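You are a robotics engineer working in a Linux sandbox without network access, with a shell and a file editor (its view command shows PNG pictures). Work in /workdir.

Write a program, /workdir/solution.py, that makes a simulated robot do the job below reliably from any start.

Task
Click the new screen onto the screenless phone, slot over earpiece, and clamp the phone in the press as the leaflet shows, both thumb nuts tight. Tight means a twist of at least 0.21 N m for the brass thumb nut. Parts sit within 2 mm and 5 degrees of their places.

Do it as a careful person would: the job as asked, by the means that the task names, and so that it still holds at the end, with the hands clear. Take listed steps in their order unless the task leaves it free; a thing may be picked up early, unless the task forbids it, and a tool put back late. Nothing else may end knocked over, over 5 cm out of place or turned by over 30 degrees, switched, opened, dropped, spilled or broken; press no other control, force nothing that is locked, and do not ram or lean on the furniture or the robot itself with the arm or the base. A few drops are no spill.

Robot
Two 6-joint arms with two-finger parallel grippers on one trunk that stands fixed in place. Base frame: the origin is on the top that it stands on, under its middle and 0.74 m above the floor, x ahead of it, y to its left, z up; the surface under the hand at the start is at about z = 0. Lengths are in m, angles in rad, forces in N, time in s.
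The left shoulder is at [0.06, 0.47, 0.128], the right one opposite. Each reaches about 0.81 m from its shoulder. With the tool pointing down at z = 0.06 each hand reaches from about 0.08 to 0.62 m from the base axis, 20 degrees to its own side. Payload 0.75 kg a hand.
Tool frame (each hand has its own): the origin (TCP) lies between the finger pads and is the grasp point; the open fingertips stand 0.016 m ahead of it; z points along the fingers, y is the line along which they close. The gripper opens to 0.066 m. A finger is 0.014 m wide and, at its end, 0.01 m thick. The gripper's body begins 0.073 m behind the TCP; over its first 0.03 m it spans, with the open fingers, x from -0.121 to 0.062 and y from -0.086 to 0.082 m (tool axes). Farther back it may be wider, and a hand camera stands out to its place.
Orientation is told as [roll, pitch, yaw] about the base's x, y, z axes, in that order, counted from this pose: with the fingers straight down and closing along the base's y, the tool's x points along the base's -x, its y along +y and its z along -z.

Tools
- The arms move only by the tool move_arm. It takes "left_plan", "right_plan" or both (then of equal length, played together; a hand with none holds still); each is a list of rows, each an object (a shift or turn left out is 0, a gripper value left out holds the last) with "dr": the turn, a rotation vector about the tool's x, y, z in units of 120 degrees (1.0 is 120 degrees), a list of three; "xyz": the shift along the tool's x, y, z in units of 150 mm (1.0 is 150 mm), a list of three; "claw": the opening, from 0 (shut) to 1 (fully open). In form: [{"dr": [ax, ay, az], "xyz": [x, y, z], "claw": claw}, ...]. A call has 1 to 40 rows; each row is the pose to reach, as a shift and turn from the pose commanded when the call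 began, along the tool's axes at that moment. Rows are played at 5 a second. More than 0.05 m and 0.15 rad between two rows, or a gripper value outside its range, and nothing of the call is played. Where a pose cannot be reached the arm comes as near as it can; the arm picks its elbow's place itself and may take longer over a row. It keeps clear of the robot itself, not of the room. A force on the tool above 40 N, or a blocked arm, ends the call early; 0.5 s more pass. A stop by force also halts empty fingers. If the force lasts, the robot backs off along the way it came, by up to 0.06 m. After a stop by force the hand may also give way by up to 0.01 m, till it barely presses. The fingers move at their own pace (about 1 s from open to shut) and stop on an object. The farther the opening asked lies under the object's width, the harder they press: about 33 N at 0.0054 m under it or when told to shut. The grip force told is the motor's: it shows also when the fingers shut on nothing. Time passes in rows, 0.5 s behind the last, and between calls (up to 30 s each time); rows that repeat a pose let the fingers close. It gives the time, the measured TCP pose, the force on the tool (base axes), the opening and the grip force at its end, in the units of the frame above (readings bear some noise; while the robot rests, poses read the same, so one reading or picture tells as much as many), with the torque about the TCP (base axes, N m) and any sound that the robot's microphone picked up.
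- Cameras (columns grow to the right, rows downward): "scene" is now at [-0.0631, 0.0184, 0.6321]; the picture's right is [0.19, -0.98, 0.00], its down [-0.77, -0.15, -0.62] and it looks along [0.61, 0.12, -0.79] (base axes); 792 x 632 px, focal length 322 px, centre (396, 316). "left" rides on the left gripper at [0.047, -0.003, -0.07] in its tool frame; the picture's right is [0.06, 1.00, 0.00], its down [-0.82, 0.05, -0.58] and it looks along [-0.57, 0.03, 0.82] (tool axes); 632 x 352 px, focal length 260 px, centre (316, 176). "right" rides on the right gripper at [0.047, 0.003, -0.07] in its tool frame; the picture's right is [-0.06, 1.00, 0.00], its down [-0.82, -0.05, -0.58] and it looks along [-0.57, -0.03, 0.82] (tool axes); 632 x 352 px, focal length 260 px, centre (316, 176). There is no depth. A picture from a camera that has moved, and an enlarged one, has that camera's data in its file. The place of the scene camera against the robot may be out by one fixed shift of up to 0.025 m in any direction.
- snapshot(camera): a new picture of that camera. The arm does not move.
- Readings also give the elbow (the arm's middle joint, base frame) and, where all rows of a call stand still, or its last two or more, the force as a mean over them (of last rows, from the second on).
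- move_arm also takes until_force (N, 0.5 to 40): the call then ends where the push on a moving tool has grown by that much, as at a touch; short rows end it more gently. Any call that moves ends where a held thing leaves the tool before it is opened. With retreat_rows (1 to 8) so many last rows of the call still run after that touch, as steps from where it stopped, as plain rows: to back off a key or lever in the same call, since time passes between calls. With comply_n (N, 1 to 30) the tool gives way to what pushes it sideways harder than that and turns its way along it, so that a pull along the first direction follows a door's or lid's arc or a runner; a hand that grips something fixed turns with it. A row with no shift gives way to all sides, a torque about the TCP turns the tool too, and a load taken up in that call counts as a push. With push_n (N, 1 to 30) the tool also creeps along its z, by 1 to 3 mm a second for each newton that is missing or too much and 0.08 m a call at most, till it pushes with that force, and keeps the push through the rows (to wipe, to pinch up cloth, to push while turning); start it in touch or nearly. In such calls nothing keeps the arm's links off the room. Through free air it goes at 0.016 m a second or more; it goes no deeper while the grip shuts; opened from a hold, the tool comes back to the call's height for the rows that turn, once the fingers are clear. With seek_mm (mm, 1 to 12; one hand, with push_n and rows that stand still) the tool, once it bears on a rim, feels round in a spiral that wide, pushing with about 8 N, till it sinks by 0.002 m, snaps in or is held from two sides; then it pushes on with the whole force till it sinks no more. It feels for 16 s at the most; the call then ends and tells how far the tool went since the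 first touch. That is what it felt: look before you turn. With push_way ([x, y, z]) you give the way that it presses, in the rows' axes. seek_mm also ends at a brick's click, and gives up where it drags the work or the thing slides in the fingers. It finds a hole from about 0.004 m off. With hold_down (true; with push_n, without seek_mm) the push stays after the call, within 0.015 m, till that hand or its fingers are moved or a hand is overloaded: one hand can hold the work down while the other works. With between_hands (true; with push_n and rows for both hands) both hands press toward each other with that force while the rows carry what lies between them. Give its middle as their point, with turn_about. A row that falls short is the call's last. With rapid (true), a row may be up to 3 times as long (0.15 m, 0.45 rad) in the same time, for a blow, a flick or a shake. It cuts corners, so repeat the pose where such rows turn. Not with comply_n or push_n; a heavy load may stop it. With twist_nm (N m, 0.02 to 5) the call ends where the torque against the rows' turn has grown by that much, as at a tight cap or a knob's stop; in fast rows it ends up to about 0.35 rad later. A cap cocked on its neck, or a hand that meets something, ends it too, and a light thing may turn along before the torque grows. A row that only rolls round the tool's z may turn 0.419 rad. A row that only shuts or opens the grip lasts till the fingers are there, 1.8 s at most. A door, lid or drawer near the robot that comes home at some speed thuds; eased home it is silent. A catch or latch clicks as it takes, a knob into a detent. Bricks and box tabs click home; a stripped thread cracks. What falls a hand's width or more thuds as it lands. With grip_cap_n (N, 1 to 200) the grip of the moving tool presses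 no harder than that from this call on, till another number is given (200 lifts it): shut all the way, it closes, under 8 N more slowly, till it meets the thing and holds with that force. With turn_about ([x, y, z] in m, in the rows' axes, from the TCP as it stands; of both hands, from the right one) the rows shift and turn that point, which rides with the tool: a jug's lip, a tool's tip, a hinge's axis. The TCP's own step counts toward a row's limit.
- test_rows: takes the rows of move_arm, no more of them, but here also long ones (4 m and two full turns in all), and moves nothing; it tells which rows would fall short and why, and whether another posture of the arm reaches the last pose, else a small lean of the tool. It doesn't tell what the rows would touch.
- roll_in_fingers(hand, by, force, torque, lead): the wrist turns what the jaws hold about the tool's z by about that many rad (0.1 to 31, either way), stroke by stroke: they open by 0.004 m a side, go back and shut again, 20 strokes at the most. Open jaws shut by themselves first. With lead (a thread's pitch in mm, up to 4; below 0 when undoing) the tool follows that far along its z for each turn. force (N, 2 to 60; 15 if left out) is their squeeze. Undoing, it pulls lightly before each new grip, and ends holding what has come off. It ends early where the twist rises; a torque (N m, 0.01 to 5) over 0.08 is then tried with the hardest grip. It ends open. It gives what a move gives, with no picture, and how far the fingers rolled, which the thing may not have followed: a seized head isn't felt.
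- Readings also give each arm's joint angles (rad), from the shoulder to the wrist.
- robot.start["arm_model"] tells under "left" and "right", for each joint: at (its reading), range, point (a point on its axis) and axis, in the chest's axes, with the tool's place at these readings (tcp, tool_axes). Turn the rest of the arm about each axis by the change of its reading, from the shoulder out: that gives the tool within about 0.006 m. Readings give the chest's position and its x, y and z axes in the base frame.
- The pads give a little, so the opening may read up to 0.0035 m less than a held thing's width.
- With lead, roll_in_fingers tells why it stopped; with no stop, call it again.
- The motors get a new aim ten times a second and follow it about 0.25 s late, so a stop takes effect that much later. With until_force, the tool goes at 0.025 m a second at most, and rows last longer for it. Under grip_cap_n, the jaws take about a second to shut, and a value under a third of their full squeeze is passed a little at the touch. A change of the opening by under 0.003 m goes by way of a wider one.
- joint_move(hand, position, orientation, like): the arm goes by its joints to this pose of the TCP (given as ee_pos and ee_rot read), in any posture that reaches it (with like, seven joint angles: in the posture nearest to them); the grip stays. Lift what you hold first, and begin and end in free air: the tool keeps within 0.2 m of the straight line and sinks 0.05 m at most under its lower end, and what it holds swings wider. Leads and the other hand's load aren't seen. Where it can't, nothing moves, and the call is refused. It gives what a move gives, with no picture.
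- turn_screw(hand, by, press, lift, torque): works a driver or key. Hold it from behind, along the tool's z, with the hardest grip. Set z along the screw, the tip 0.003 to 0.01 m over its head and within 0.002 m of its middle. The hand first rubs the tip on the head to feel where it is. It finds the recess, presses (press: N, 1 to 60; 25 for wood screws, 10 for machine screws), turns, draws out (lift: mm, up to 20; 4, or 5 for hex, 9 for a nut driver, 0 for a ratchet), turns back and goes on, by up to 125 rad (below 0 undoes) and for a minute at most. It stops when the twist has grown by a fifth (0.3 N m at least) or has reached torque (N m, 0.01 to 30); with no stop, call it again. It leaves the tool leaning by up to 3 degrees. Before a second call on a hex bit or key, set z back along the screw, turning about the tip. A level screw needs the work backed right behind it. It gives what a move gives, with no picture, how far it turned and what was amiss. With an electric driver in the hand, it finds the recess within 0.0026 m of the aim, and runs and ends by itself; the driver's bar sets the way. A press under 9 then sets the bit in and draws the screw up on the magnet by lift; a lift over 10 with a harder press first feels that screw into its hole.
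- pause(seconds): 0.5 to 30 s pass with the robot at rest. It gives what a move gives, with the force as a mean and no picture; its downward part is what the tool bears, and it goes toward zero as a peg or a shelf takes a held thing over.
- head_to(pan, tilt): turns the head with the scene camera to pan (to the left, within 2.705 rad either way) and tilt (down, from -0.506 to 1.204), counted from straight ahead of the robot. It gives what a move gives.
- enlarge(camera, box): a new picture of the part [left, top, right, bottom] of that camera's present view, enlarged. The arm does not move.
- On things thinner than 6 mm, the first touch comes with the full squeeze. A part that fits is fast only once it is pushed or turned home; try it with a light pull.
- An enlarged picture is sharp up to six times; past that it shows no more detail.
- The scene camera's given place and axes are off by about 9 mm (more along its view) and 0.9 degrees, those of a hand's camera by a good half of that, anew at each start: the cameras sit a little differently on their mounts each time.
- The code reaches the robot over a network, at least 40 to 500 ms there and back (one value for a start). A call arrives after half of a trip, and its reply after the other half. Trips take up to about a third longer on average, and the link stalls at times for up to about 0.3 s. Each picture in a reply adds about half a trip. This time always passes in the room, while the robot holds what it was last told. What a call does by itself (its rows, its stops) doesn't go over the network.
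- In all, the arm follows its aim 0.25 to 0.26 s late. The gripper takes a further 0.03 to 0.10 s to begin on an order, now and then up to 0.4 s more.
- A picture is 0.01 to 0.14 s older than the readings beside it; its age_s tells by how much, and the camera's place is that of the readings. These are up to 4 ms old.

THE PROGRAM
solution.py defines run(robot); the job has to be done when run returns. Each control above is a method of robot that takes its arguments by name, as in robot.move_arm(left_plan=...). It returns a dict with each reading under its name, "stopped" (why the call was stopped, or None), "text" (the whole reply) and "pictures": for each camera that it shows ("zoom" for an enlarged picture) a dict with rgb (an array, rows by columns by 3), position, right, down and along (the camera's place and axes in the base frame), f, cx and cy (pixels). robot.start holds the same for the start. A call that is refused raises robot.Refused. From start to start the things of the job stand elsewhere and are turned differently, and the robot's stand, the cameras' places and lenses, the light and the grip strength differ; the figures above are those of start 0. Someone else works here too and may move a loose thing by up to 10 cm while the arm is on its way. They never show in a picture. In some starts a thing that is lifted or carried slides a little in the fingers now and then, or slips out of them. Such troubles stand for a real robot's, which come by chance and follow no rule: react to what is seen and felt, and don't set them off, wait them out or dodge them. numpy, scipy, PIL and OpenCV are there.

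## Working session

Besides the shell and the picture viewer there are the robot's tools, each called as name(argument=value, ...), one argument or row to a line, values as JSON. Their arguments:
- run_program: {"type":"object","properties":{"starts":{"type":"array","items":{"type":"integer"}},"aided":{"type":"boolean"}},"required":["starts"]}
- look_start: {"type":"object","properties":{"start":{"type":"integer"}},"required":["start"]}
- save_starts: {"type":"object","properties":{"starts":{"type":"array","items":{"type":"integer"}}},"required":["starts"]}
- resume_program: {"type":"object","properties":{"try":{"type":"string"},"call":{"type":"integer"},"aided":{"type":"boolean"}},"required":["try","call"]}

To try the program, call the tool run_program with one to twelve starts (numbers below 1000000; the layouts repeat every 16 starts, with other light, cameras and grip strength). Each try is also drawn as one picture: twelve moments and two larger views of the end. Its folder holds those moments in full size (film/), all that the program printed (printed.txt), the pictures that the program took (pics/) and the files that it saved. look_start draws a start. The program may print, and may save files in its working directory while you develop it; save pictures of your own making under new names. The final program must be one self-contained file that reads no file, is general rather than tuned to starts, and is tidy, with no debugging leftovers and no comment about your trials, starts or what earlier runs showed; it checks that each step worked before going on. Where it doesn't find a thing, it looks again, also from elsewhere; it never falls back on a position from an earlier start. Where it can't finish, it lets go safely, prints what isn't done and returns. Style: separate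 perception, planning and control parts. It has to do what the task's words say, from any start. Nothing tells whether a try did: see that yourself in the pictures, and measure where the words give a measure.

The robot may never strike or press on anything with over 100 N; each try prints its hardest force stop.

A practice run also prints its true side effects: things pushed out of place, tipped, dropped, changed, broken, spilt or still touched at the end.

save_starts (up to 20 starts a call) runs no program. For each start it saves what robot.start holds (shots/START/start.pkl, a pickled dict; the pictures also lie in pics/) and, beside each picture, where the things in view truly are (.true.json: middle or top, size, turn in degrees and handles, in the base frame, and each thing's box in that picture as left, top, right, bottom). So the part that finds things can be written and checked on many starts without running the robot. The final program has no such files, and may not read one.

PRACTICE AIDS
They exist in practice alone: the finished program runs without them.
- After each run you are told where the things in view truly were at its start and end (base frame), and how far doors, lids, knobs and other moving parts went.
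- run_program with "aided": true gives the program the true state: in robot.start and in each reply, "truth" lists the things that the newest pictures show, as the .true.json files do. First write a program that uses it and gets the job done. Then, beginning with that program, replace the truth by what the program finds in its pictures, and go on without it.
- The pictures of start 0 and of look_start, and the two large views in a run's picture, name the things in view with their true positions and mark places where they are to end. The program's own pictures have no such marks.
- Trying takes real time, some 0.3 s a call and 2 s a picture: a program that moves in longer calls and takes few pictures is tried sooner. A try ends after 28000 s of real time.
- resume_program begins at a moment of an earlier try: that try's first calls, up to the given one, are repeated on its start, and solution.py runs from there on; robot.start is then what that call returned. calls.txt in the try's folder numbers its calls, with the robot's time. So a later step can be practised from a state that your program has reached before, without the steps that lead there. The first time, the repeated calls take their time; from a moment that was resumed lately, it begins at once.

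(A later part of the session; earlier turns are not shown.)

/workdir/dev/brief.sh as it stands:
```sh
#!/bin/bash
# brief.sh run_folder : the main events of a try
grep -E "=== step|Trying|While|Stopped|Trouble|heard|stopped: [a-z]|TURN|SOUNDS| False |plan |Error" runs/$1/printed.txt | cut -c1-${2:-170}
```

```bash
cd /workdir && dev/brief.sh 029_start3; dev/brief.sh 029_start4 200; ls runs/029_start3 | head -60 | tr '\n' ' '
```

```text
[  0    1s] === step 0 look at the bench
[ 13  108s] === step 1 put the mould on the studs
[ 13  108s] plan mould (np.float64(0.35), 'left', 'grasp', '(4.0 0.0 18.3 | 0.0 0.0 0.0)', 'goal', '(320.1 162.3 14.0 | 0.0 0.0 -90.6)')
[ 34  210s] === step 2 lay the phone in the mould
[ 34  210s] plan phone (np.float64(2.57), 'left', 'grasp', '(-3.1 0.0 19.5 | 0.0 -25.0 0.0)', 'goal', '(319.9 162.0 22.0 | 0.0 0.0 -90.4)')
[ 62  319s] === step 3 lay the screen on the phone
[ 62  319s] plan screen (np.float64(5.2), 'left', 'grasp', '(-4.4 0.0 16.8 | 0.0 -30.0 0.0)', 'goal', '(319.6 162.4 29.5 | 0.0 0.0 -90.6)')
[ 90  429s] === step 4 click the screen on
[ 98  445s]     move_arm stopped: None ['heard: snap']
[101  454s] === step 5 lay the pad on
[101  454s] plan pad (np.float64(0.66), 'left', 'grasp', '(4.0 0.0 18.3 | 0.0 0.0 0.0)', 'goal', '(320.1 162.3 29.5 | 0.0 0.0 -90.6)')
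[108  472s]     move_arm stopped: stopped in row 16 (left hand): the held thing left the tool; the commanded pose is now the measured one ['stopped in row 16 (left hand):
Trying again: the left arm was stopped in row 16 (left hand): the held thing left the tool; the commanded pose is now the measured one.
[113  503s] plan pad (np.float64(5.01), 'left', 'grasp', '(4.0 0.0 18.3 | 0.0 0.0 0.0)', 'goal', '(320.1 162.3 29.5 | 0.0 0.0 -90.6)')
[152  622s] === step 6 lay the plate on
[152  622s] plan plate (np.float64(2.67), 'left', 'grasp', '(4.0 0.0 18.8 | 0.0 0.0 0.0)', 'goal', '(320.1 162.3 37.5 | 0.0 0.0 -90.6)')
[176  713s] === step 7 run the nuts down
[176  713s] plan nut (np.float64(0.06), 'left', 'grasp', '(0.0 0.0 21.8 | 0.0 0.0 0.0)', 'goal', '(321.0 246.3 55.3 | 0.0 0.0 -45.6)')
[176  713s] plan nut (np.float64(1.74), 'right', 'grasp', '(-5.4 0.0 23.9 | 0.0 -20.0 0.0)', 'goal', '(319.2 78.3 55.3 | 0.0 0.0 59.4)')
[176  713s] plan nut (np.float64(0.06), 'left', 'grasp', '(0.0 0.0 21.8 | 0.0 0.0 0.0)', 'goal', '(319.2 78.3 55.3 | 0.0 0.0 -60.6)')
[176  713s] plan nut None
[176  714s] plan nut (np.float64(0.06), 'left', 'grasp', '(0.0 0.0 21.8 | 0.0 0.0 0.0)', 'goal', '(321.0 246.3 55.3 | 0.0 0.0 -45.6)')
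[199  828s] nut nut False {} hand moved (0.00 0.00 0.00 | 0.00 0.00 0.00) err (-0.01 2.32 0.53 | 0.31 -0.20 -4.09)
    _say('=== step', k, name); step(); _save(job, k + 1)
    raise Trouble(complaint)
<run_path>.Trouble: a nut is not on its stud
SOUNDS ['snap'] calls 202 real 840
[  0    1s] === step 0 look at the bench
[ 13   84s] === step 1 put the mould on the studs
[ 13   84s] plan mould (np.float64(0.66), 'left', 'grasp', '(4.0 0.0 18.3 | 0.0 0.0 0.0)', 'goal', '(327.6 163.0 14.0 | 0.0 0.0 -89.6)')
[ 38  182s] === step 2 lay the phone in the mould
[ 38  183s] plan phone (np.float64(3.67), 'left', 'grasp', '(-19.4 0.0 19.6 | 0.0 -30.0 0.0)', 'goal', '(328.0 163.2 22.0 | 0.0 0.0 -89.5)')
[ 66  310s] === step 3 lay the screen on the phone
[ 66  310s] plan screen (np.float64(2.71), 'left', 'grasp', '(-4.4 0.0 16.8 | 0.0 -30.0 0.0)', 'goal', '(328.4 163.2 29.5 | 0.0 0.0 -89.5)')
[ 79  381s]     move_arm stopped: stopped in row 5 (left hand): the held thing left the tool; the commanded pose is now the measured one ['stopped in row 5 (left hand): the held thing left the tool; t
Trying again: the left arm was stopped in row 5 (left hand): the held thing left the tool; the commanded pose is now the measured one.
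[ 91  461s] plan screen (np.float64(1.6), 'left', 'grasp', '(2.6 0.0 17.0 | 0.0 -5.0 0.0)', 'goal', '(328.4 163.2 29.5 | 0.0 0.0 -89.5)')
[ 93  468s] part screen False {'wide': True} hand moved (0.00 0.00 0.00 | 0.00 0.00 0.00) err (3.94 2.40 0.99 | 2.50 -1.96 -4.69)
Trying again: the screen is not where it was.
[105  534s] plan screen (np.float64(1.63), 'left', 'grasp', '(-11.0 0.0 16.3 | 0.0 0.0 0.0)', 'goal', '(328.4 163.2 29.5 | 0.0 0.0 -89.5)')
[107  544s] part screen False {'wide': True} hand moved (0.00 0.00 0.00 | 0.00 0.00 0.00) err (3.79 1.65 1.84 | 2.74 -1.93 -4.45)
Trying again: the screen is not where it was.
[119  616s] plan screen (np.float64(2.18), 'left', 'grasp', '(-13.8 0.0 17.6 | 0.0 -10.0 0.0)', 'goal', '(328.4 163.2 29.5 | 0.0 0.0 -89.5)')
[121  626s] part screen False {'wide': True} hand moved (0.00 0.00 0.00 | 0.00 0.00 0.00) err (3.64 2.84 0.21 | 2.07 -2.03 -4.95)
Trying again: the screen is not where it was.
[133  696s] plan screen (np.float64(2.1), 'left', 'grasp', '(5.4 0.0 16.3 | 0.0 5.0 0.0)', 'goal', '(328.4 163.2 29.5 | 0.0 0.0 -89.5)')
[135  717s] part screen False {'wide': True} hand moved (0.00 0.00 0.00 | 0.00 0.00 0.00) err (3.79 1.54 2.53 | 2.98 -1.84 -4.09)
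Trying again: the screen is not where it was.
[147  817s] plan screen (np.float64(2.2), 'left', 'grasp', '(-26.0 0.0 16.3 | 0.0 0.0 0.0)', 'goal', '(328.4 163.2 29.5 | 0.0 0.0 -89.5)')
[149  836s] part screen False {'wide': True} hand moved (0.00 0.00 0.00 | 0.00 0.00 0.00) err (3.67 1.51 1.83 | 2.65 -1.99 -4.52)
Trying again: the screen is not where it was.
[161  910s] plan screen (np.float64(2.29), 'left', 'grasp', '(-8.3 0.0 16.2 | 0.0 10.0 0.0)', 'goal', '(328.4 163.2 29.5 | 0.0 0.0 -89.5)')
[163  922s] part screen False {'wide': True} hand moved (0.00 0.00 0.00 | 0.00 0.00 0.00) err (3.54 1.04 3.34 | 3.11 -1.83 -3.84)
Trying again: the screen is not where it was.
    _say('=== step', k, name); step(); _save(job, k + 1)
    raise Trouble('the %s does not come to its place' % part.name)
<run_path>.Trouble: the screen does not come to its place
SOUNDS [] calls 167 real 929
calls.txt film film.png fit_005_find.jpg fit_006_find.jpg fit_007_find.jpg fit_008_find.jpg fit_009_find.jpg fit_010_find.jpg fit_011_find.jpg fit_013_align.jpg fit_015_part.jpg fit_017_part.jpg fit_022_stack.jpg fit_026_stack.jpg fit_029_stack.jpg fit_034_stack.jpg fit_036_part.jpg fit_038_part.jpg fit_044_stack.jpg fit_052_stack.jpg fit_055_stack.jpg fit_058_stack.jpg fit_062_stack.jpg fit_064_part.jpg fit_066_part.jpg fit_072_stack.jpg fit_076_stack.jpg fit_085_stack.jpg fit_090_stack.jpg fit_093_stack.jpg fit_101_stack.jpg fit_103_part.jpg fit_105_part.jpg fit_113_find.jpg fit_115_part.jpg fit_117_part.jpg fit_125_stack.jpg fit_135_stack.jpg fit_144_stack.jpg fit_147_stack.jpg fit_152_stack.jpg fit_154_part.jpg fit_156_part.jpg fit_162_stack.jpg fit_168_stack.jpg fit_171_stack.jpg fit_176_stack.jpg fit_178_part.jpg fit_180_part.jpg fit_186_stack.jpg fit_189_stack.jpg fit_192_stack.jpg fit_196_stack.jpg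 fit_199_nut.jpg log.pkl pics printed.txt solution.py state_1.pkl 
```

View /workdir/runs/029_start3/fit_199_nut.jpg

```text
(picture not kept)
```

```bash
cd /workdir && sed -n '/=== step 3/,/^\[ 94/p' runs/029_start4/printed.txt | cut -c1-230; ls runs/029_start4/pics | sed -n '25,60p' | grep png | tr '\n' ' '
```

```text
[ 66  310s] === step 3 lay the screen on the phone
[ 66  310s] plan screen (np.float64(2.71), 'left', 'grasp', '(-4.4 0.0 16.8 | 0.0 -30.0 0.0)', 'goal', '(328.4 163.2 29.5 | 0.0 0.0 -89.5)')
[ 67  317s]     l travel 26 rows; at (290.2 -118.5 92.9 | 0.4 -30.2 -63.5) lag [ 1.2 -3.3  5.1  2.4  1.4 -0.9] F [-0.8, 2.1, -1.4] Tz 0.0 gap 65.7
[ 68  329s] part screen True {'wide': True} hand moved (-2.51 -1.27 -3.85 | -0.12 1.11 -0.12) err (-1.11 10.33 -4.29 | 1.63 0.79 -5.19)
[ 68  329s]        c.screen:1.00/84
[ 68  329s]        tip in part [-1.02 -1.83 65.53]
[ 69  332s]     l go 6 rows; at (290.5 -118.9 41.6 | 0.5 -30.3 -63.4) lag [ 1.8  0.5  3.8 -2.  -1.5  4.4] F [0.1, 0.3, -0.6] Tz 0.0 gap 65.7
[ 70  336s] part screen True {'wide': False} hand moved (1.01 -0.38 -0.65 | 0.25 -0.64 -0.04) err (-0.04 11.40 -4.01 | 1.47 -0.09 -5.60)
[ 70  336s]        c.screen:1.00/111
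[ 70  336s]        tip in part [-1.94 -1.26  9.85]
[ 71  338s]     l go 4 rows; at (290.0 -118.9 32.9 | 0.2 -30.4 -63.5) lag [ 0.7 -3.5  6.6  6.9 -2.8 -5.1] F [-1.1, 3.0, -1.7] Tz -0.02 gap 65.7
[ 72  339s]     l nudge 3 rows; at (290.0 -119.0 33.1 | 0.2 -30.4 -63.5) lag [ 0.1  0.1 -0.9  9.3  0.8 -6.2] F [-0.7, 3.5, -1.6] Tz -0.03 gap 65.7
[ 73  341s]     l nudge 3 rows; at (290.0 -119.0 33.3 | 0.2 -30.4 -63.5) lag [ 0.  -0.3 -0.2  9.5  0.5 -7.2] F [-1.0, 1.6, -1.5] Tz 0.02 gap 65.7
[ 74  347s]     l nudge 3 rows; at (291.1 -118.6 33.6 | 0.5 -30.3 -63.6) lag [ 0.1  0.5 -2.8  0.4  1.7 -0.5] F [-0.2, -2.9, -0.3] Tz 0.02 gap 65.7
[ 75  350s]     l grip/pick 1 rows; at (291.0 -118.6 33.8 | 0.6 -30.4 -63.7) lag [ 0.1 -0.4 -1.   0.7 -0.9 -3. ] F [0.2, -1.0, -0.1] Tz -0.03 gap 55.1
[ 76  360s]     l travel 26 rows; at (374.3 168.3 95.0 | 0.3 -30.0 -89.6) lag [-0.3 -0.7 -3.9 -2.3  0.2  4.8] F [0.3, -0.9, -0.4] Tz -0.08 gap 55.1
[ 78  375s] stack screen True {} hand moved (-0.55 0.18 -0.18 | 0.06 0.04 0.05) err (0.97 9.81 -6.47 | -0.41 -2.97 -5.01)
[ 78  375s]        c.press:0.72/34 c.mould:0.79/8 c.phone:0.96/45 c.screen:0.69/111 f.press:0.92/246 f.mould:0.99/171 f.phone:1.00/222 f.screen:0.92/84
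[ 78  375s]        part moved (0.23 -0.17 -0.16 | 0.77 0.06 -0.07) in press (-1.4 -47.4 78.5 | 0.6 0.3 -179.9) in hand (-4.1 0.1 -18.2 | 0.7 30.0 0.1)
[ 79  381s]     move_arm stopped: stopped in row 5 (left hand): the held thing left the tool; the commanded pose is now the measured one ['stopped in row 5 (left hand): the held thing left the tool; the commanded pose is now the m
Trying again: the left arm was stopped in row 5 (left hand): the held thing left the tool; the commanded pose is now the measured one.
[ 80  383s]     l grip/back_out 1 rows; at (347.0 168.2 93.3 | 0.1 -30.0 -89.5) lag [ -1.1 -11.7 -12.   -1.6  -0.5  -3.1] F [-2.8, 1.7, 0.9] Tz 0.01 gap 65.7
[ 81  389s]     l travel 21 rows; at (302.9 469.7 223.6 | -0.4 -0.7 0.2) lag [ -4.5   1.5 -13.4   6.4  -0.2  -1.3] F [0.0, -0.3, -0.2] Tz -0.02 gap 65.7
[ 91  461s] find screen True (326.6 160.6 26.6 | 7.4 5.2 -85.6) f.screen:0.14/156
[ 91  461s] plan screen (np.float64(1.6), 'left', 'grasp', '(2.6 0.0 17.0 | 0.0 -5.0 0.0)', 'goal', '(328.4 163.2 29.5 | 0.0 0.0 -89.5)')
[ 92  465s]     l travel 19 rows; at (325.2 158.1 103.2 | 7.4 0.4 -86.2) lag [-3.  -2.6  3.5 -1.2  0.8 -2.4] F [0.0, 1.4, -0.1] Tz 0.0 gap 65.7
[ 93  468s] part screen False {'wide': True} hand moved (0.00 0.00 0.00 | 0.00 0.00 0.00) err (3.94 2.40 0.99 | 2.50 -1.96 -4.69)
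[ 93  468s]        c.screen:0.61/86
[ 93  468s]        tip in part [-7.3   8.25 60.03]
Trying again: the screen is not where it was.
[ 94  469s]     l grip/back_out 1 rows; at (325.2 157.9 103.4 | 7.4 0.4 -86.2) lag [-2.7 -2.4  2.4 -1.1  1.7 -2.2] F [-1.4, 1.1, 0.3] Tz 0.02 gap 65.7
017_left.png 020_left.png 022_left.png 028_left.png 029_zoom.png 037_left.png 039_zoom.png 041_left.png 042_zoom.png 047_left.png 048_zoom.png 051_left.png 053_left.png 060_left.png 061_zoom.png 066_left.png 067_zoom.png 073_left.png 
```

View /workdir/runs/029_start4/fit_093_part.jpg

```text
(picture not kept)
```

```bash
cd /workdir && for r in 029_start1 029_start2 029_start3; do grep -B4 -A9 "stopped: stopped in row" runs/$r/printed.txt | grep -vE "^\[.{9,11}\]        c\.|Trying|plan " | cut -c1-165; echo ======; done
```

```text
[ 46  224s]        tip in part [ 0.13  0.22 12.82]
[ 47  225s]     r go 5 rows; at (265.9 -261.1 29.8 | 0.3 -5.2 86.7) lag [ 0.5  3.   0.2 -0.8 -5.7  4.5] F [1.4, 1.1, 0.0] Tz 0.01 gap 65.9
[ 48  227s]     r grip/pick 1 rows; at (265.8 -260.3 30.2 | 0.3 -5.3 86.7) lag [ 2.4  2.9 -1.4 -0.2 -4.9  6.2] F [0.7, 0.8, 0.0] Tz 0.01 gap 58.4
[ 49  231s]     move_arm stopped: stopped in row 6 (right hand): the held thing left the tool; the commanded pose is now the measured one ['stopped in row 6 (right h
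[ 50  233s]     r grip/back_out 1 rows; at (272.3 -254.6 102.0 | -0.1 -5.0 86.3) lag [ -2.3 -11.2  -2.1  -5.3  -7.6   7. ] F [2.2, 1.6, -0.6] Tz -0.01 gap 66.1
[ 51  238s]     r travel 22 rows; at (299.1 -472.0 222.3 | 0.7 -1.0 -0.1) lag [-19.1 -14.2   3.6  12.1  -5.9 -17.2] F [0.8, 0.3, 0.5] Tz 0.01 gap 66.1
[ 54  254s] find phone True (268.1 -261.7 12.6 | -0.4 0.1 -93.5) f.phone:1.00/222
[ 55  261s]     r travel 19 rows; at (269.2 -261.1 92.8 | 0.2 -15.3 86.4) lag [ 0.2 -0.9 -3.   0.2 -1.4  0.4] F [1.6, 0.4, 0.6] Tz 0.06 gap 66.1
[ 56  268s] part phone True {'wide': True} hand moved (0.20 0.13 0.34 | -0.44 0.05 -0.16) err (2.66 -3.86 2.33 | -1.07 1.93 -5.90)
[ 56  268s]        tip in part [-1.    0.39 63.56]
--
[111  455s] stack phone True {} hand moved (1.33 0.38 0.16 | 0.07 -0.03 0.07) err (3.49 -1.29 2.58 | 0.03 1.86 -5.79)
[111  455s]        part moved (0.04 -0.05 -0.02 | 0.06 -0.06 0.10) in press (-1.8 0.3 28.1 | 0.2 -0.0 179.8) in hand (-5.1 -0.1 -18.5 | -0.3 -14.8 -179.9)
[112  460s]     move_arm stopped: stopped in row 11 (right hand): the held thing left the tool; the commanded pose is now the measured one ['heard: thud', 'stopped i
While putting the phone back: the right arm was stopped in row 11 (right hand): the held thing left the tool; the commanded pose is now the measured one
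[113  461s]     r grip/back_out 1 rows; at (313.1 -155.1 139.0 | -0.5 -15.2 88.7) lag [ -1.7 -11.4 -13.5   5.7   4.4  -2.7] F [-2.5, -2.2, -0.2] Tz -0.04 gap 66.1
[114  465s]     r travel 20 rows; at (301.2 -468.2 222.0 | 1.1 -0.5 -0.3) lag [-8.5 -2.5 -4.6 18.5 -2.3 -3.3] F [0.0, 0.5, -1.7] Tz 0.02 gap 66.1
[117  476s] find phone True (311.5 -147.0 17.6 | -0.2 3.1 -96.5) f.phone:0.97/222
[118  480s]     r travel 18 rows; at (311.7 -145.2 95.7 | 0.5 -8.2 83.3) lag [-1.4  0.4 -0.2  4.7  0.3 -0.1] F [0.8, 0.6, 0.6] Tz -0.03 gap 66.1
[119  482s] part phone True {'wide': True} hand moved (-0.42 -1.30 0.64 | -0.10 0.44 -0.09) err (1.85 -4.87 2.72 | 0.05 2.28 -5.71)
[119  482s]        tip in part [-3.76  0.8  61.18]
--
[174  685s]        tip in part [-1.23  1.18 10.32]
[175  688s]     r go 5 rows; at (349.4 -263.7 30.0 | 0.4 -5.2 86.8) lag [-0.2  3.6 -3.6  1.8  1.   1.9] F [-0.2, 0.3, -0.6] Tz -0.05 gap 65.7
[176  691s]     r grip/pick 1 rows; at (349.5 -263.7 30.3 | 0.3 -5.2 86.9) lag [ 0.5  2.8 -3.2  0.   0.2  1.8] F [-0.5, 0.4, 0.4] Tz -0.03 gap 55.1
[177  698s]     move_arm stopped: stopped in row 16 (right hand): the held thing left the tool; the commanded pose is now the measured one ['heard: thud', 'stopped i
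[178  700s]     r grip/back_out 1 rows; at (392.9 -115.7 124.9 | 0.6 -4.3 86.0) lag [ -1.  -20.   -6.5   1.5  -2.    1.6] F [4.0, 4.0, -0.3] Tz 0.03 gap 66.1
[179  706s]     r travel 19 rows; at (298.9 -471.6 224.5 | 1.5 -1.5 0.0) lag [-31.5 -20.8   1.1  27.5  -5.5 -32.7] F [0.9, 0.5, -0.3] Tz 0.02 gap 66.1
[182  730s] find screen True (394.5 -115.9 9.0 | -12.7 1.5 -83.8) f.screen:0.99/156
[183  738s]     r travel 20 rows; at (396.5 -113.5 84.5 | 12.9 -6.3 95.1) lag [ 1.4 -2.4  2.1 -0.3  1.9  0.4] F [0.4, 0.0, 0.0] Tz -0.02 gap 66.1
[184  742s] part screen True {'wide': True} hand moved (-0.55 3.32 -0.94 | 0.13 -0.01 0.60) err (1.55 0.06 0.45 | -0.47 2.35 -5.12)
[184  742s]        tip in part [ -2.02 -17.78  58.97]
--
[277 1109s]        tip in part [-4.71 -0.56 22.56]
[278 1111s]     r go 6 rows; at (74.3 -182.5 21.5 | 0.1 0.2 89.9) lag [-1.2  2.8  2.1 -3.6  0.6  2.7] F [1.1, 0.4, -0.5] Tz 0.01 gap 44.2
[279 1113s]     r nudge 3 rows; at (74.0 -181.2 22.4 | 0.3 -0.2 89.9) lag [-1.5  1.5 -0.5 -0.4 -0.2 -1.2] F [0.6, -0.1, -0.6] Tz 0.06 gap 44.2
[280 1114s]     r grip/pick 1 rows; at (73.9 -181.2 22.4 | 0.3 -0.2 89.9) lag [-1.2  1.2 -0.5 -0.4 -0.2 -0.6] F [-0.3, 2.3, 1.1] Tz 0.03 gap 28.3
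[281 1116s]     move_arm stopped: stopped in row 8 (right hand): the held thing left the tool; the commanded pose is now the measured one ['stopped in row 8 (right h
[282 1118s]     r grip/back_out 1 rows; at (126.6 -170.8 118.5 | 0.7 -0.0 80.7) lag [ -4.3 -15.9   3.5   9.1  -5.8  -7.1] F [0.6, 2.3, -0.7] Tz 0.02 gap 44.1
[283 1122s]     r travel 17 rows; at (297.3 -473.8 218.3 | 1.4 0.1 -0.4) lag [-37.5  -7.6  11.8  23.8  -2.4 -30.9] F [-1.1, -1.0, 0.4] Tz 0.01 gap 44.1
[286 1141s] find nut True (74.9 -178.5 0.5 | -0.1 0.3 -0.0) f.nut:0.97/81
[287 1147s]     r travel 21 rows; at (74.1 -179.8 80.8 | 0.3 0.4 74.8) lag [ 2.9  0.7  5.3  0.4 -2.9  6.1] F [-0.3, -1.6, -1.3] Tz 0.01 gap 44.1
[288 1150s] part nut True {'wide': True} hand moved (-0.59 -0.00 0.10 | 0.20 0.29 -0.01) err (-0.45 -7.67 -0.11 | 1.83 1.58 -6.21)
[288 1150s]        tip in part [-5.23  0.81 64.37]
======
[119  553s]        tip in part [-1.58  0.53 18.65]
[120  555s]     l go 5 rows; at (365.7 217.4 33.6 | -0.9 -20.1 -112.6) lag [-3.4 -0.2  1.1  4.4  0.7 -2.6] F [-0.7, 0.3, -0.5] Tz -0.03 gap 65.6
[121  558s]     l grip/pick 1 rows; at (366.1 217.2 33.6 | -0.7 -20.1 -112.7) lag [-3.2 -0.2  1.1  4.8 -1.6 -4.5] F [0.9, -0.1, 0.7] Tz 0.04 gap 53.6
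[122  563s]     move_arm stopped: stopped in row 13 (left hand): the held thing left the tool; the commanded pose is now the measured one ['stopped in row 13 (left h
[123  565s]     l grip/back_out 1 rows; at (363.3 7.8 116.1 | -0.1 -17.8 -96.9) lag [  4.5 -25.3   0.6   4.9  -5.7   1.9] F [5.3, -6.1, 0.9] Tz -0.05 gap 65.5
[124  575s]     l travel 23 rows; at (295.8 472.2 224.8 | -2.1 -1.0 0.1) lag [-40.9 -25.3   4.9  37.4   4.5 -40.7] F [1.5, 0.6, 1.2] Tz 0.0 gap 65.5
[127  590s] find plate True (387.6 128.2 5.9 | 16.4 -0.1 74.4) f.plate:1.00/152
[128  597s]     l travel 24 rows; at (392.3 127.6 83.8 | -17.5 -18.9 -99.9) lag [ 3.1  3.   2.4 -0.6 -1.5 -2. ] F [-2.6, 0.9, -0.5] Tz 0.06 gap 65.5
[129  601s] part plate True {'wide': True} hand moved (2.89 0.83 -0.47 | 0.33 -0.09 -0.11) err (7.88 -2.17 4.47 | 0.06 2.93 1.01)
[129  601s]        tip in part [ -2.05 -16.74  59.27]
======
[105  464s]        tip in part [-0.14 -0.74 15.41]
[106  466s]     l go 5 rows; at (394.8 440.9 33.0 | -0.5 0.5 -91.0) lag [ 0.2  4.  -3.9  1.8  7.4 -5.1] F [3.7, 0.3, -0.2] Tz 0.01 gap 66.1
[107  467s]     l grip/pick 1 rows; at (394.9 440.7 33.1 | -0.5 0.4 -91.1) lag [-0.4  4.1 -4.5  4.3  7.8 -9.2] F [0.6, -0.1, 0.1] Tz -0.02 gap 54.8
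[108  472s]     move_arm stopped: stopped in row 16 (left hand): the held thing left the tool; the commanded pose is now the measured one ['stopped in row 16 (left h
[109  474s]     l grip/back_out 1 rows; at (366.5 168.8 102.8 | -1.7 0.7 -90.9) lag [ -0.4 -16.9  -9.6   4.3  14.6  -8.4] F [2.4, -2.0, 0.0] Tz -0.02 gap 65.8
[110  485s]     l travel 24 rows; at (298.6 471.0 228.3 | -1.4 -1.1 -0.3) lag [-24.8 -17.7 -13.3  24.4  12.2 -30.2] F [0.2, -1.9, -0.2] Tz -0.01 gap 65.8
[113  500s] find pad True (338.0 183.5 27.7 | -0.0 -0.5 69.0) f.pad:1.00/136
[114  512s]     l travel 23 rows; at (334.9 181.0 105.7 | -0.6 0.6 -111.0) lag [-1.4  0.6  0.   4.  10.5 -2.1] F [0.2, 0.9, 0.0] Tz 0.03 gap 65.8
[115  515s] part pad True {'wide': True} hand moved (2.13 1.64 2.00 | 0.33 -0.07 -0.11) err (3.05 0.82 1.35 | 0.18 0.15 -4.14)
[115  515s]        tip in part [-3.41 -0.59 60.31]
======
```

```bash
cd /workdir && sed -n '/^\[ 59/,/^\[112/p' runs/029_start1/printed.txt | grep -vE "^\[.{9,11}\] stack" | cut -c1-160 | sed -e 's/rows; at//' -e 's/in hand.*//' | head -75
```

```text
[ 59  274s]     r go 5  (268.9 -262.1 31.9 | 0.3 -15.0 86.1) lag [ 0.8  0.3 -2.2 -6.7  0.5 10.6] F [0.1, -0.6, -0.3] Tz -0.01 gap 66.1
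[ 60  276s]     r grip/pick 1  (268.9 -261.5 31.8 | 0.2 -15.0 86.2) lag [ 3.   0.9 -2.1 -6.8 -2.4 10.8] F [1.1, 1.4, -0.4] Tz -0.02 gap 58.4
[ 61  287s]     r travel 24  (366.8 9.4 98.0 | -0.4 -14.9 89.9) lag [ 0.8 -4.1 -2.3 -4.   3.8  2.5] F [0.3, -0.2, -0.7] Tz -0.01 gap 58.4
[ 63  298s]        c.press:0.92/38 c.mould:1.00/17 c.phone:0.91/180 f.press:0.96/242 f.mould:0.98/206 f.phone:0.94/129
[ 63  298s]        part moved (-0.24 0.87 -0.07 | 0.38 -0.14 -0.13) in press (-0.1 -43.7 79.5 | -0.1 -0.5 180.0) 
[ 64  306s]     r go 10  (320.3 10.1 49.8 | 0.1 -15.1 90.0) lag [ 1.4  0.2 -2.   0.2  0.9 -1.7] F [0.2, 0.4, -1.3] Tz -0.04 gap 58.4
[ 65  309s]     r nudge 3  (321.9 9.7 49.9 | -0.2 -14.9 89.7) lag [ 0.2  0.6 -2.1 -5.8  2.5  6.7] F [0.9, 0.8, -0.8] Tz 0.03 gap 58.4
[ 66  316s]     r nudge 3  (321.0 10.1 49.1 | -0.1 -15.0 90.2) lag [ 0.2 -0.8  0.5  0.  -0.7 -4.5] F [-0.5, -1.4, -1.6] Tz -0.01 gap 58.4
[ 68  323s]        c.press:0.86/89 c.mould:0.91/11 c.phone:0.99/180 f.press:0.92/219 f.mould:0.99/136 f.phone:1.00/107
[ 68  323s]        part moved (0.05 0.02 0.07 | -0.34 -0.01 -0.00) in press (0.5 0.5 30.0 | 0.2 -0.0 -179.7) 
[ 69  327s]     r nudge 3  (321.8 10.5 49.6 | -0.6 -15.1 89.9) lag [-0.3 -0.5  0.6 -1.7 -4.9  2.9] F [0.3, 0.8, -2.7] Tz -0.01 gap 58.4
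[ 70  329s]     r nudge 3  (321.7 10.4 49.8 | -0.6 -15.1 89.9) lag [ 0.2 -0.5  0.  -2.6 -3.6  2.9] F [-0.1, -0.6, -1.3] Tz -0.04 gap 58.4
[ 71  332s]     r nudge 3  (321.7 10.4 49.9 | -0.6 -15.1 89.9) lag [-0.  -0.2 -0.1 -2.1 -3.2  2.6] F [-0.5, 0.0, -2.0] Tz -0.03 gap 58.4
[ 72  334s]     r nudge 3  (321.7 10.4 50.0 | -0.6 -15.1 89.9) lag [ 0.  -0.2 -0.1 -2.1 -3.2  2.6] F [0.4, -0.4, -1.3] Tz 0.02 gap 58.4
[ 73  345s]     r nudge 3  (321.0 10.3 48.0 | -0.4 -15.0 90.1) lag [-0.1  1.1  1.   1.5 -3.6 -3.9] F [0.4, 2.1, -1.5] Tz -0.01 gap 58.4
[ 75  350s]        c.press:0.91/89 c.mould:0.95/19 c.phone:0.98/180 f.press:0.90/217 f.mould:0.97/140 f.phone:0.99/104
[ 75  350s]        part moved (0.01 -0.01 -0.01 | -0.04 -0.02 0.03) in press (-0.1 -0.0 28.3 | 0.4 -0.2 180.0) 
[ 76  355s]     r sink 5  (320.9 9.4 43.9 | -0.2 -14.6 90.2) lag [-1.4 -4.5 -2.2  1.3  2.4 -3.8] F [-0.4, -0.1, -1.1] Tz -0.02 gap 58.4
[ 78  365s]        c.press:0.92/88 c.mould:0.86/38 c.phone:0.98/179 f.press:0.91/211 f.mould:0.98/139 f.phone:1.00/104
[ 78  365s]        part moved (-0.00 0.02 0.02 | -0.13 0.41 -0.04) in press (-0.6 -0.5 24.5 | 0.1 -0.1 -179.9) 
[ 79  368s]     r go 3  (321.7 9.8 48.5 | -0.4 -14.7 89.8) lag [-1.   2.6 -2.1 -1.2 -1.9  2.1] F [2.9, 3.0, -1.3] Tz -0.03 gap 58.4
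[ 81  375s]        c.press:0.89/87 c.mould:0.88/17 c.phone:0.98/179 f.press:0.92/213 f.mould:0.94/151 f.phone:0.98/106
[ 81  375s]        part moved (-0.02 -0.01 -0.02 | 0.03 -0.00 0.01) in press (-0.2 -1.1 29.1 | 0.3 0.0 179.6) 
[ 82  378s]     r nudge 3  (321.5 9.8 48.8 | -0.4 -14.7 89.8) lag [ 0.2 -0.9  0.9 -4.3  0.   4.2] F [0.3, 0.5, -1.1] Tz -0.02 gap 58.4
[ 83  383s]     r nudge 3  (321.1 11.1 49.2 | -0.4 -15.0 90.3) lag [ 0.1  1.  -2.2  2.6 -1.4 -7.2] F [0.3, 1.7, -1.2] Tz -0.06 gap 58.4
[ 84  386s]     r nudge 3  (321.8 9.5 48.8 | -0.5 -14.6 89.8) lag [ 0.1 -0.9  1.6 -5.8 -1.9  6.8] F [0.9, -0.8, -1.6] Tz -0.04 gap 58.4
[ 85  388s]     r nudge 3  (321.8 9.6 49.0 | -0.5 -14.6 89.9) lag [-0.2  0.3 -1.3 -4.9  1.4  2.6] F [-1.0, 0.1, -0.8] Tz -0.04 gap 58.4
[ 86  390s]     r nudge 3  (319.9 10.8 49.6 | 0.0 -15.0 90.1) lag [-0.1 -0.7  0.4  8.3 -0.1 -6.8] F [1.4, 1.3, -1.4] Tz -0.02 gap 58.4
[ 87  392s]     r nudge 3  (319.9 10.7 49.7 | 0.0 -15.0 90.1) lag [-0.1 -0.4  0.4  7.9  0.1 -5.9] F [1.6, 2.0, -1.6] Tz 0.02 gap 58.4
[ 88  394s]     r nudge 3  (319.9 10.7 49.8 | 0.0 -15.0 90.1) lag [-0.  -0.1 -0.1  7.5  0.2 -5.5] F [0.7, 2.7, -0.9] Tz -0.02 gap 58.4
[ 90  404s]        c.press:0.92/93 c.mould:0.90/10 c.phone:0.98/179 f.press:0.92/218 f.mould:0.95/143 f.phone:0.99/106
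[ 90  404s]        part moved (0.01 0.00 0.01 | 0.01 0.01 -0.01) in press (0.6 1.0 30.2 | -0.2 0.2 180.0) 
[ 91  405s]     r nudge 3  (319.9 10.5 49.8 | 0.0 -14.9 90.1) lag [-0.3 -0.2  0.1  7.9  0.2 -5.5] F [0.0, 0.6, -1.6] Tz 0.01 gap 58.4
[ 92  407s]     r nudge 3  (321.8 9.2 49.4 | -0.5 -14.6 89.7) lag [ 0.3 -0.2  0.3 -7.4 -0.3  8.4] F [0.4, 0.5, -2.6] Tz 0.02 gap 58.4
[ 93  409s]     r nudge 3  (321.7 9.2 49.5 | -0.5 -14.6 89.7) lag [ 0.2 -0.3  0.2 -6.5  0.1  7. ] F [0.9, 0.8, -1.4] Tz 0.01 gap 58.4
[ 94  410s]     r nudge 3  (320.7 9.9 50.0 | -0.3 -14.9 90.1) lag [-0.6 -1.   1.1  2.9  0.8 -4.8] F [1.5, 2.7, 0.2] Tz 0.01 gap 58.4
[ 96  416s]        c.press:0.91/92 c.mould:0.90/10 c.phone:0.99/179 f.press:0.92/213 f.mould:0.97/141 f.phone:0.99/104
[ 96  416s]        part moved (-0.01 -0.00 -0.02 | 0.06 0.00 0.00) in press (0.1 0.0 30.5 | 0.1 0.2 180.0) 
[ 97  419s]     r sink 5  (320.6 9.3 42.9 | 0.2 -14.2 89.8) lag [-0.6 -2.9 -1.7  0.   0.7  3.6] F [1.1, 1.7, -0.9] Tz 0.01 gap 58.4
[ 99  425s]        c.press:0.93/88 c.mould:1.00/43 c.phone:0.98/179 f.press:0.93/210 f.mould:0.97/141 f.phone:1.00/105
[ 99  425s]        part moved (0.09 0.01 0.07 | -0.12 -0.14 0.00) in press (-1.3 0.2 23.6 | -0.4 -0.6 179.7) 
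[100  427s]     r go 3  (320.4 8.0 47.4 | -0.1 -14.4 89.9) lag [-1.5  2.2  1.2  0.9  4.6 -0.4] F [-1.1, -2.0, -1.9] Tz -0.02 gap 58.4
[102  433s]        c.press:0.90/91 c.mould:0.77/30 c.phone:0.97/179 f.press:0.93/215 f.mould:0.96/142 f.phone:0.99/106
[102  433s]        part moved (-0.05 -0.00 -0.02 | 0.04 -0.01 -0.00) in press (-2.2 0.3 27.9 | -0.1 -0.5 179.7) 
[103  435s]     r nudge 3  (320.9 9.8 48.2 | -0.1 -14.8 90.0) lag [-0.2  0.8 -3.1  0.3  4.  -1.4] F [0.1, 1.3, -1.1] Tz -0.01 gap 58.4
[105  440s]        c.press:0.93/85 c.mould:0.88/17 c.phone:0.97/179 f.press:0.91/217 f.mould:0.98/144 f.phone:0.99/104
[105  440s]        part moved (0.02 -0.01 0.00 | 0.00 0.00 0.01) in press (-0.2 -0.2 28.8 | 0.0 0.1 179.9) 
[106  442s]     r sink 5  (320.9 8.9 42.9 | 0.0 -14.4 89.8) lag [-0.2 -4.6  1.  -2.2 -1.5  3.7] F [0.7, 1.6, -0.3] Tz 0.04 gap 58.4
[108  448s]        c.press:0.93/88 c.mould:0.97/42 c.phone:0.98/179 f.press:0.92/210 f.mould:0.99/140 f.phone:0.99/106
[108  448s]        part moved (-0.05 0.01 -0.00 | -0.06 0.04 -0.03) in press (-0.8 -0.0 23.7 | -0.3 -0.3 179.8) 
[109  450s]     r go 3  (320.8 9.5 48.1 | -0.3 -14.8 89.9) lag [-0.8  1.8  0.8  2.1 -3.1 -0.5] F [1.6, 0.8, -2.3] Tz 0.04 gap 58.4
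[111  455s]        c.press:0.89/90 c.mould:0.71/24 c.phone:0.97/178 f.press:0.91/212 f.mould:0.95/138 f.phone:0.99/104
[111  455s]        part moved (0.04 -0.05 -0.02 | 0.06 -0.06 0.10) in press (-1.8 0.3 28.1 | 0.2 -0.0 179.8) 
Trying again: the phone does not go in.
[112  460s]     move_arm stopped: stopped in row 11 (right hand): the held thing left the tool; the commanded pose is now the measured one ['heard: thud', 'stop
```

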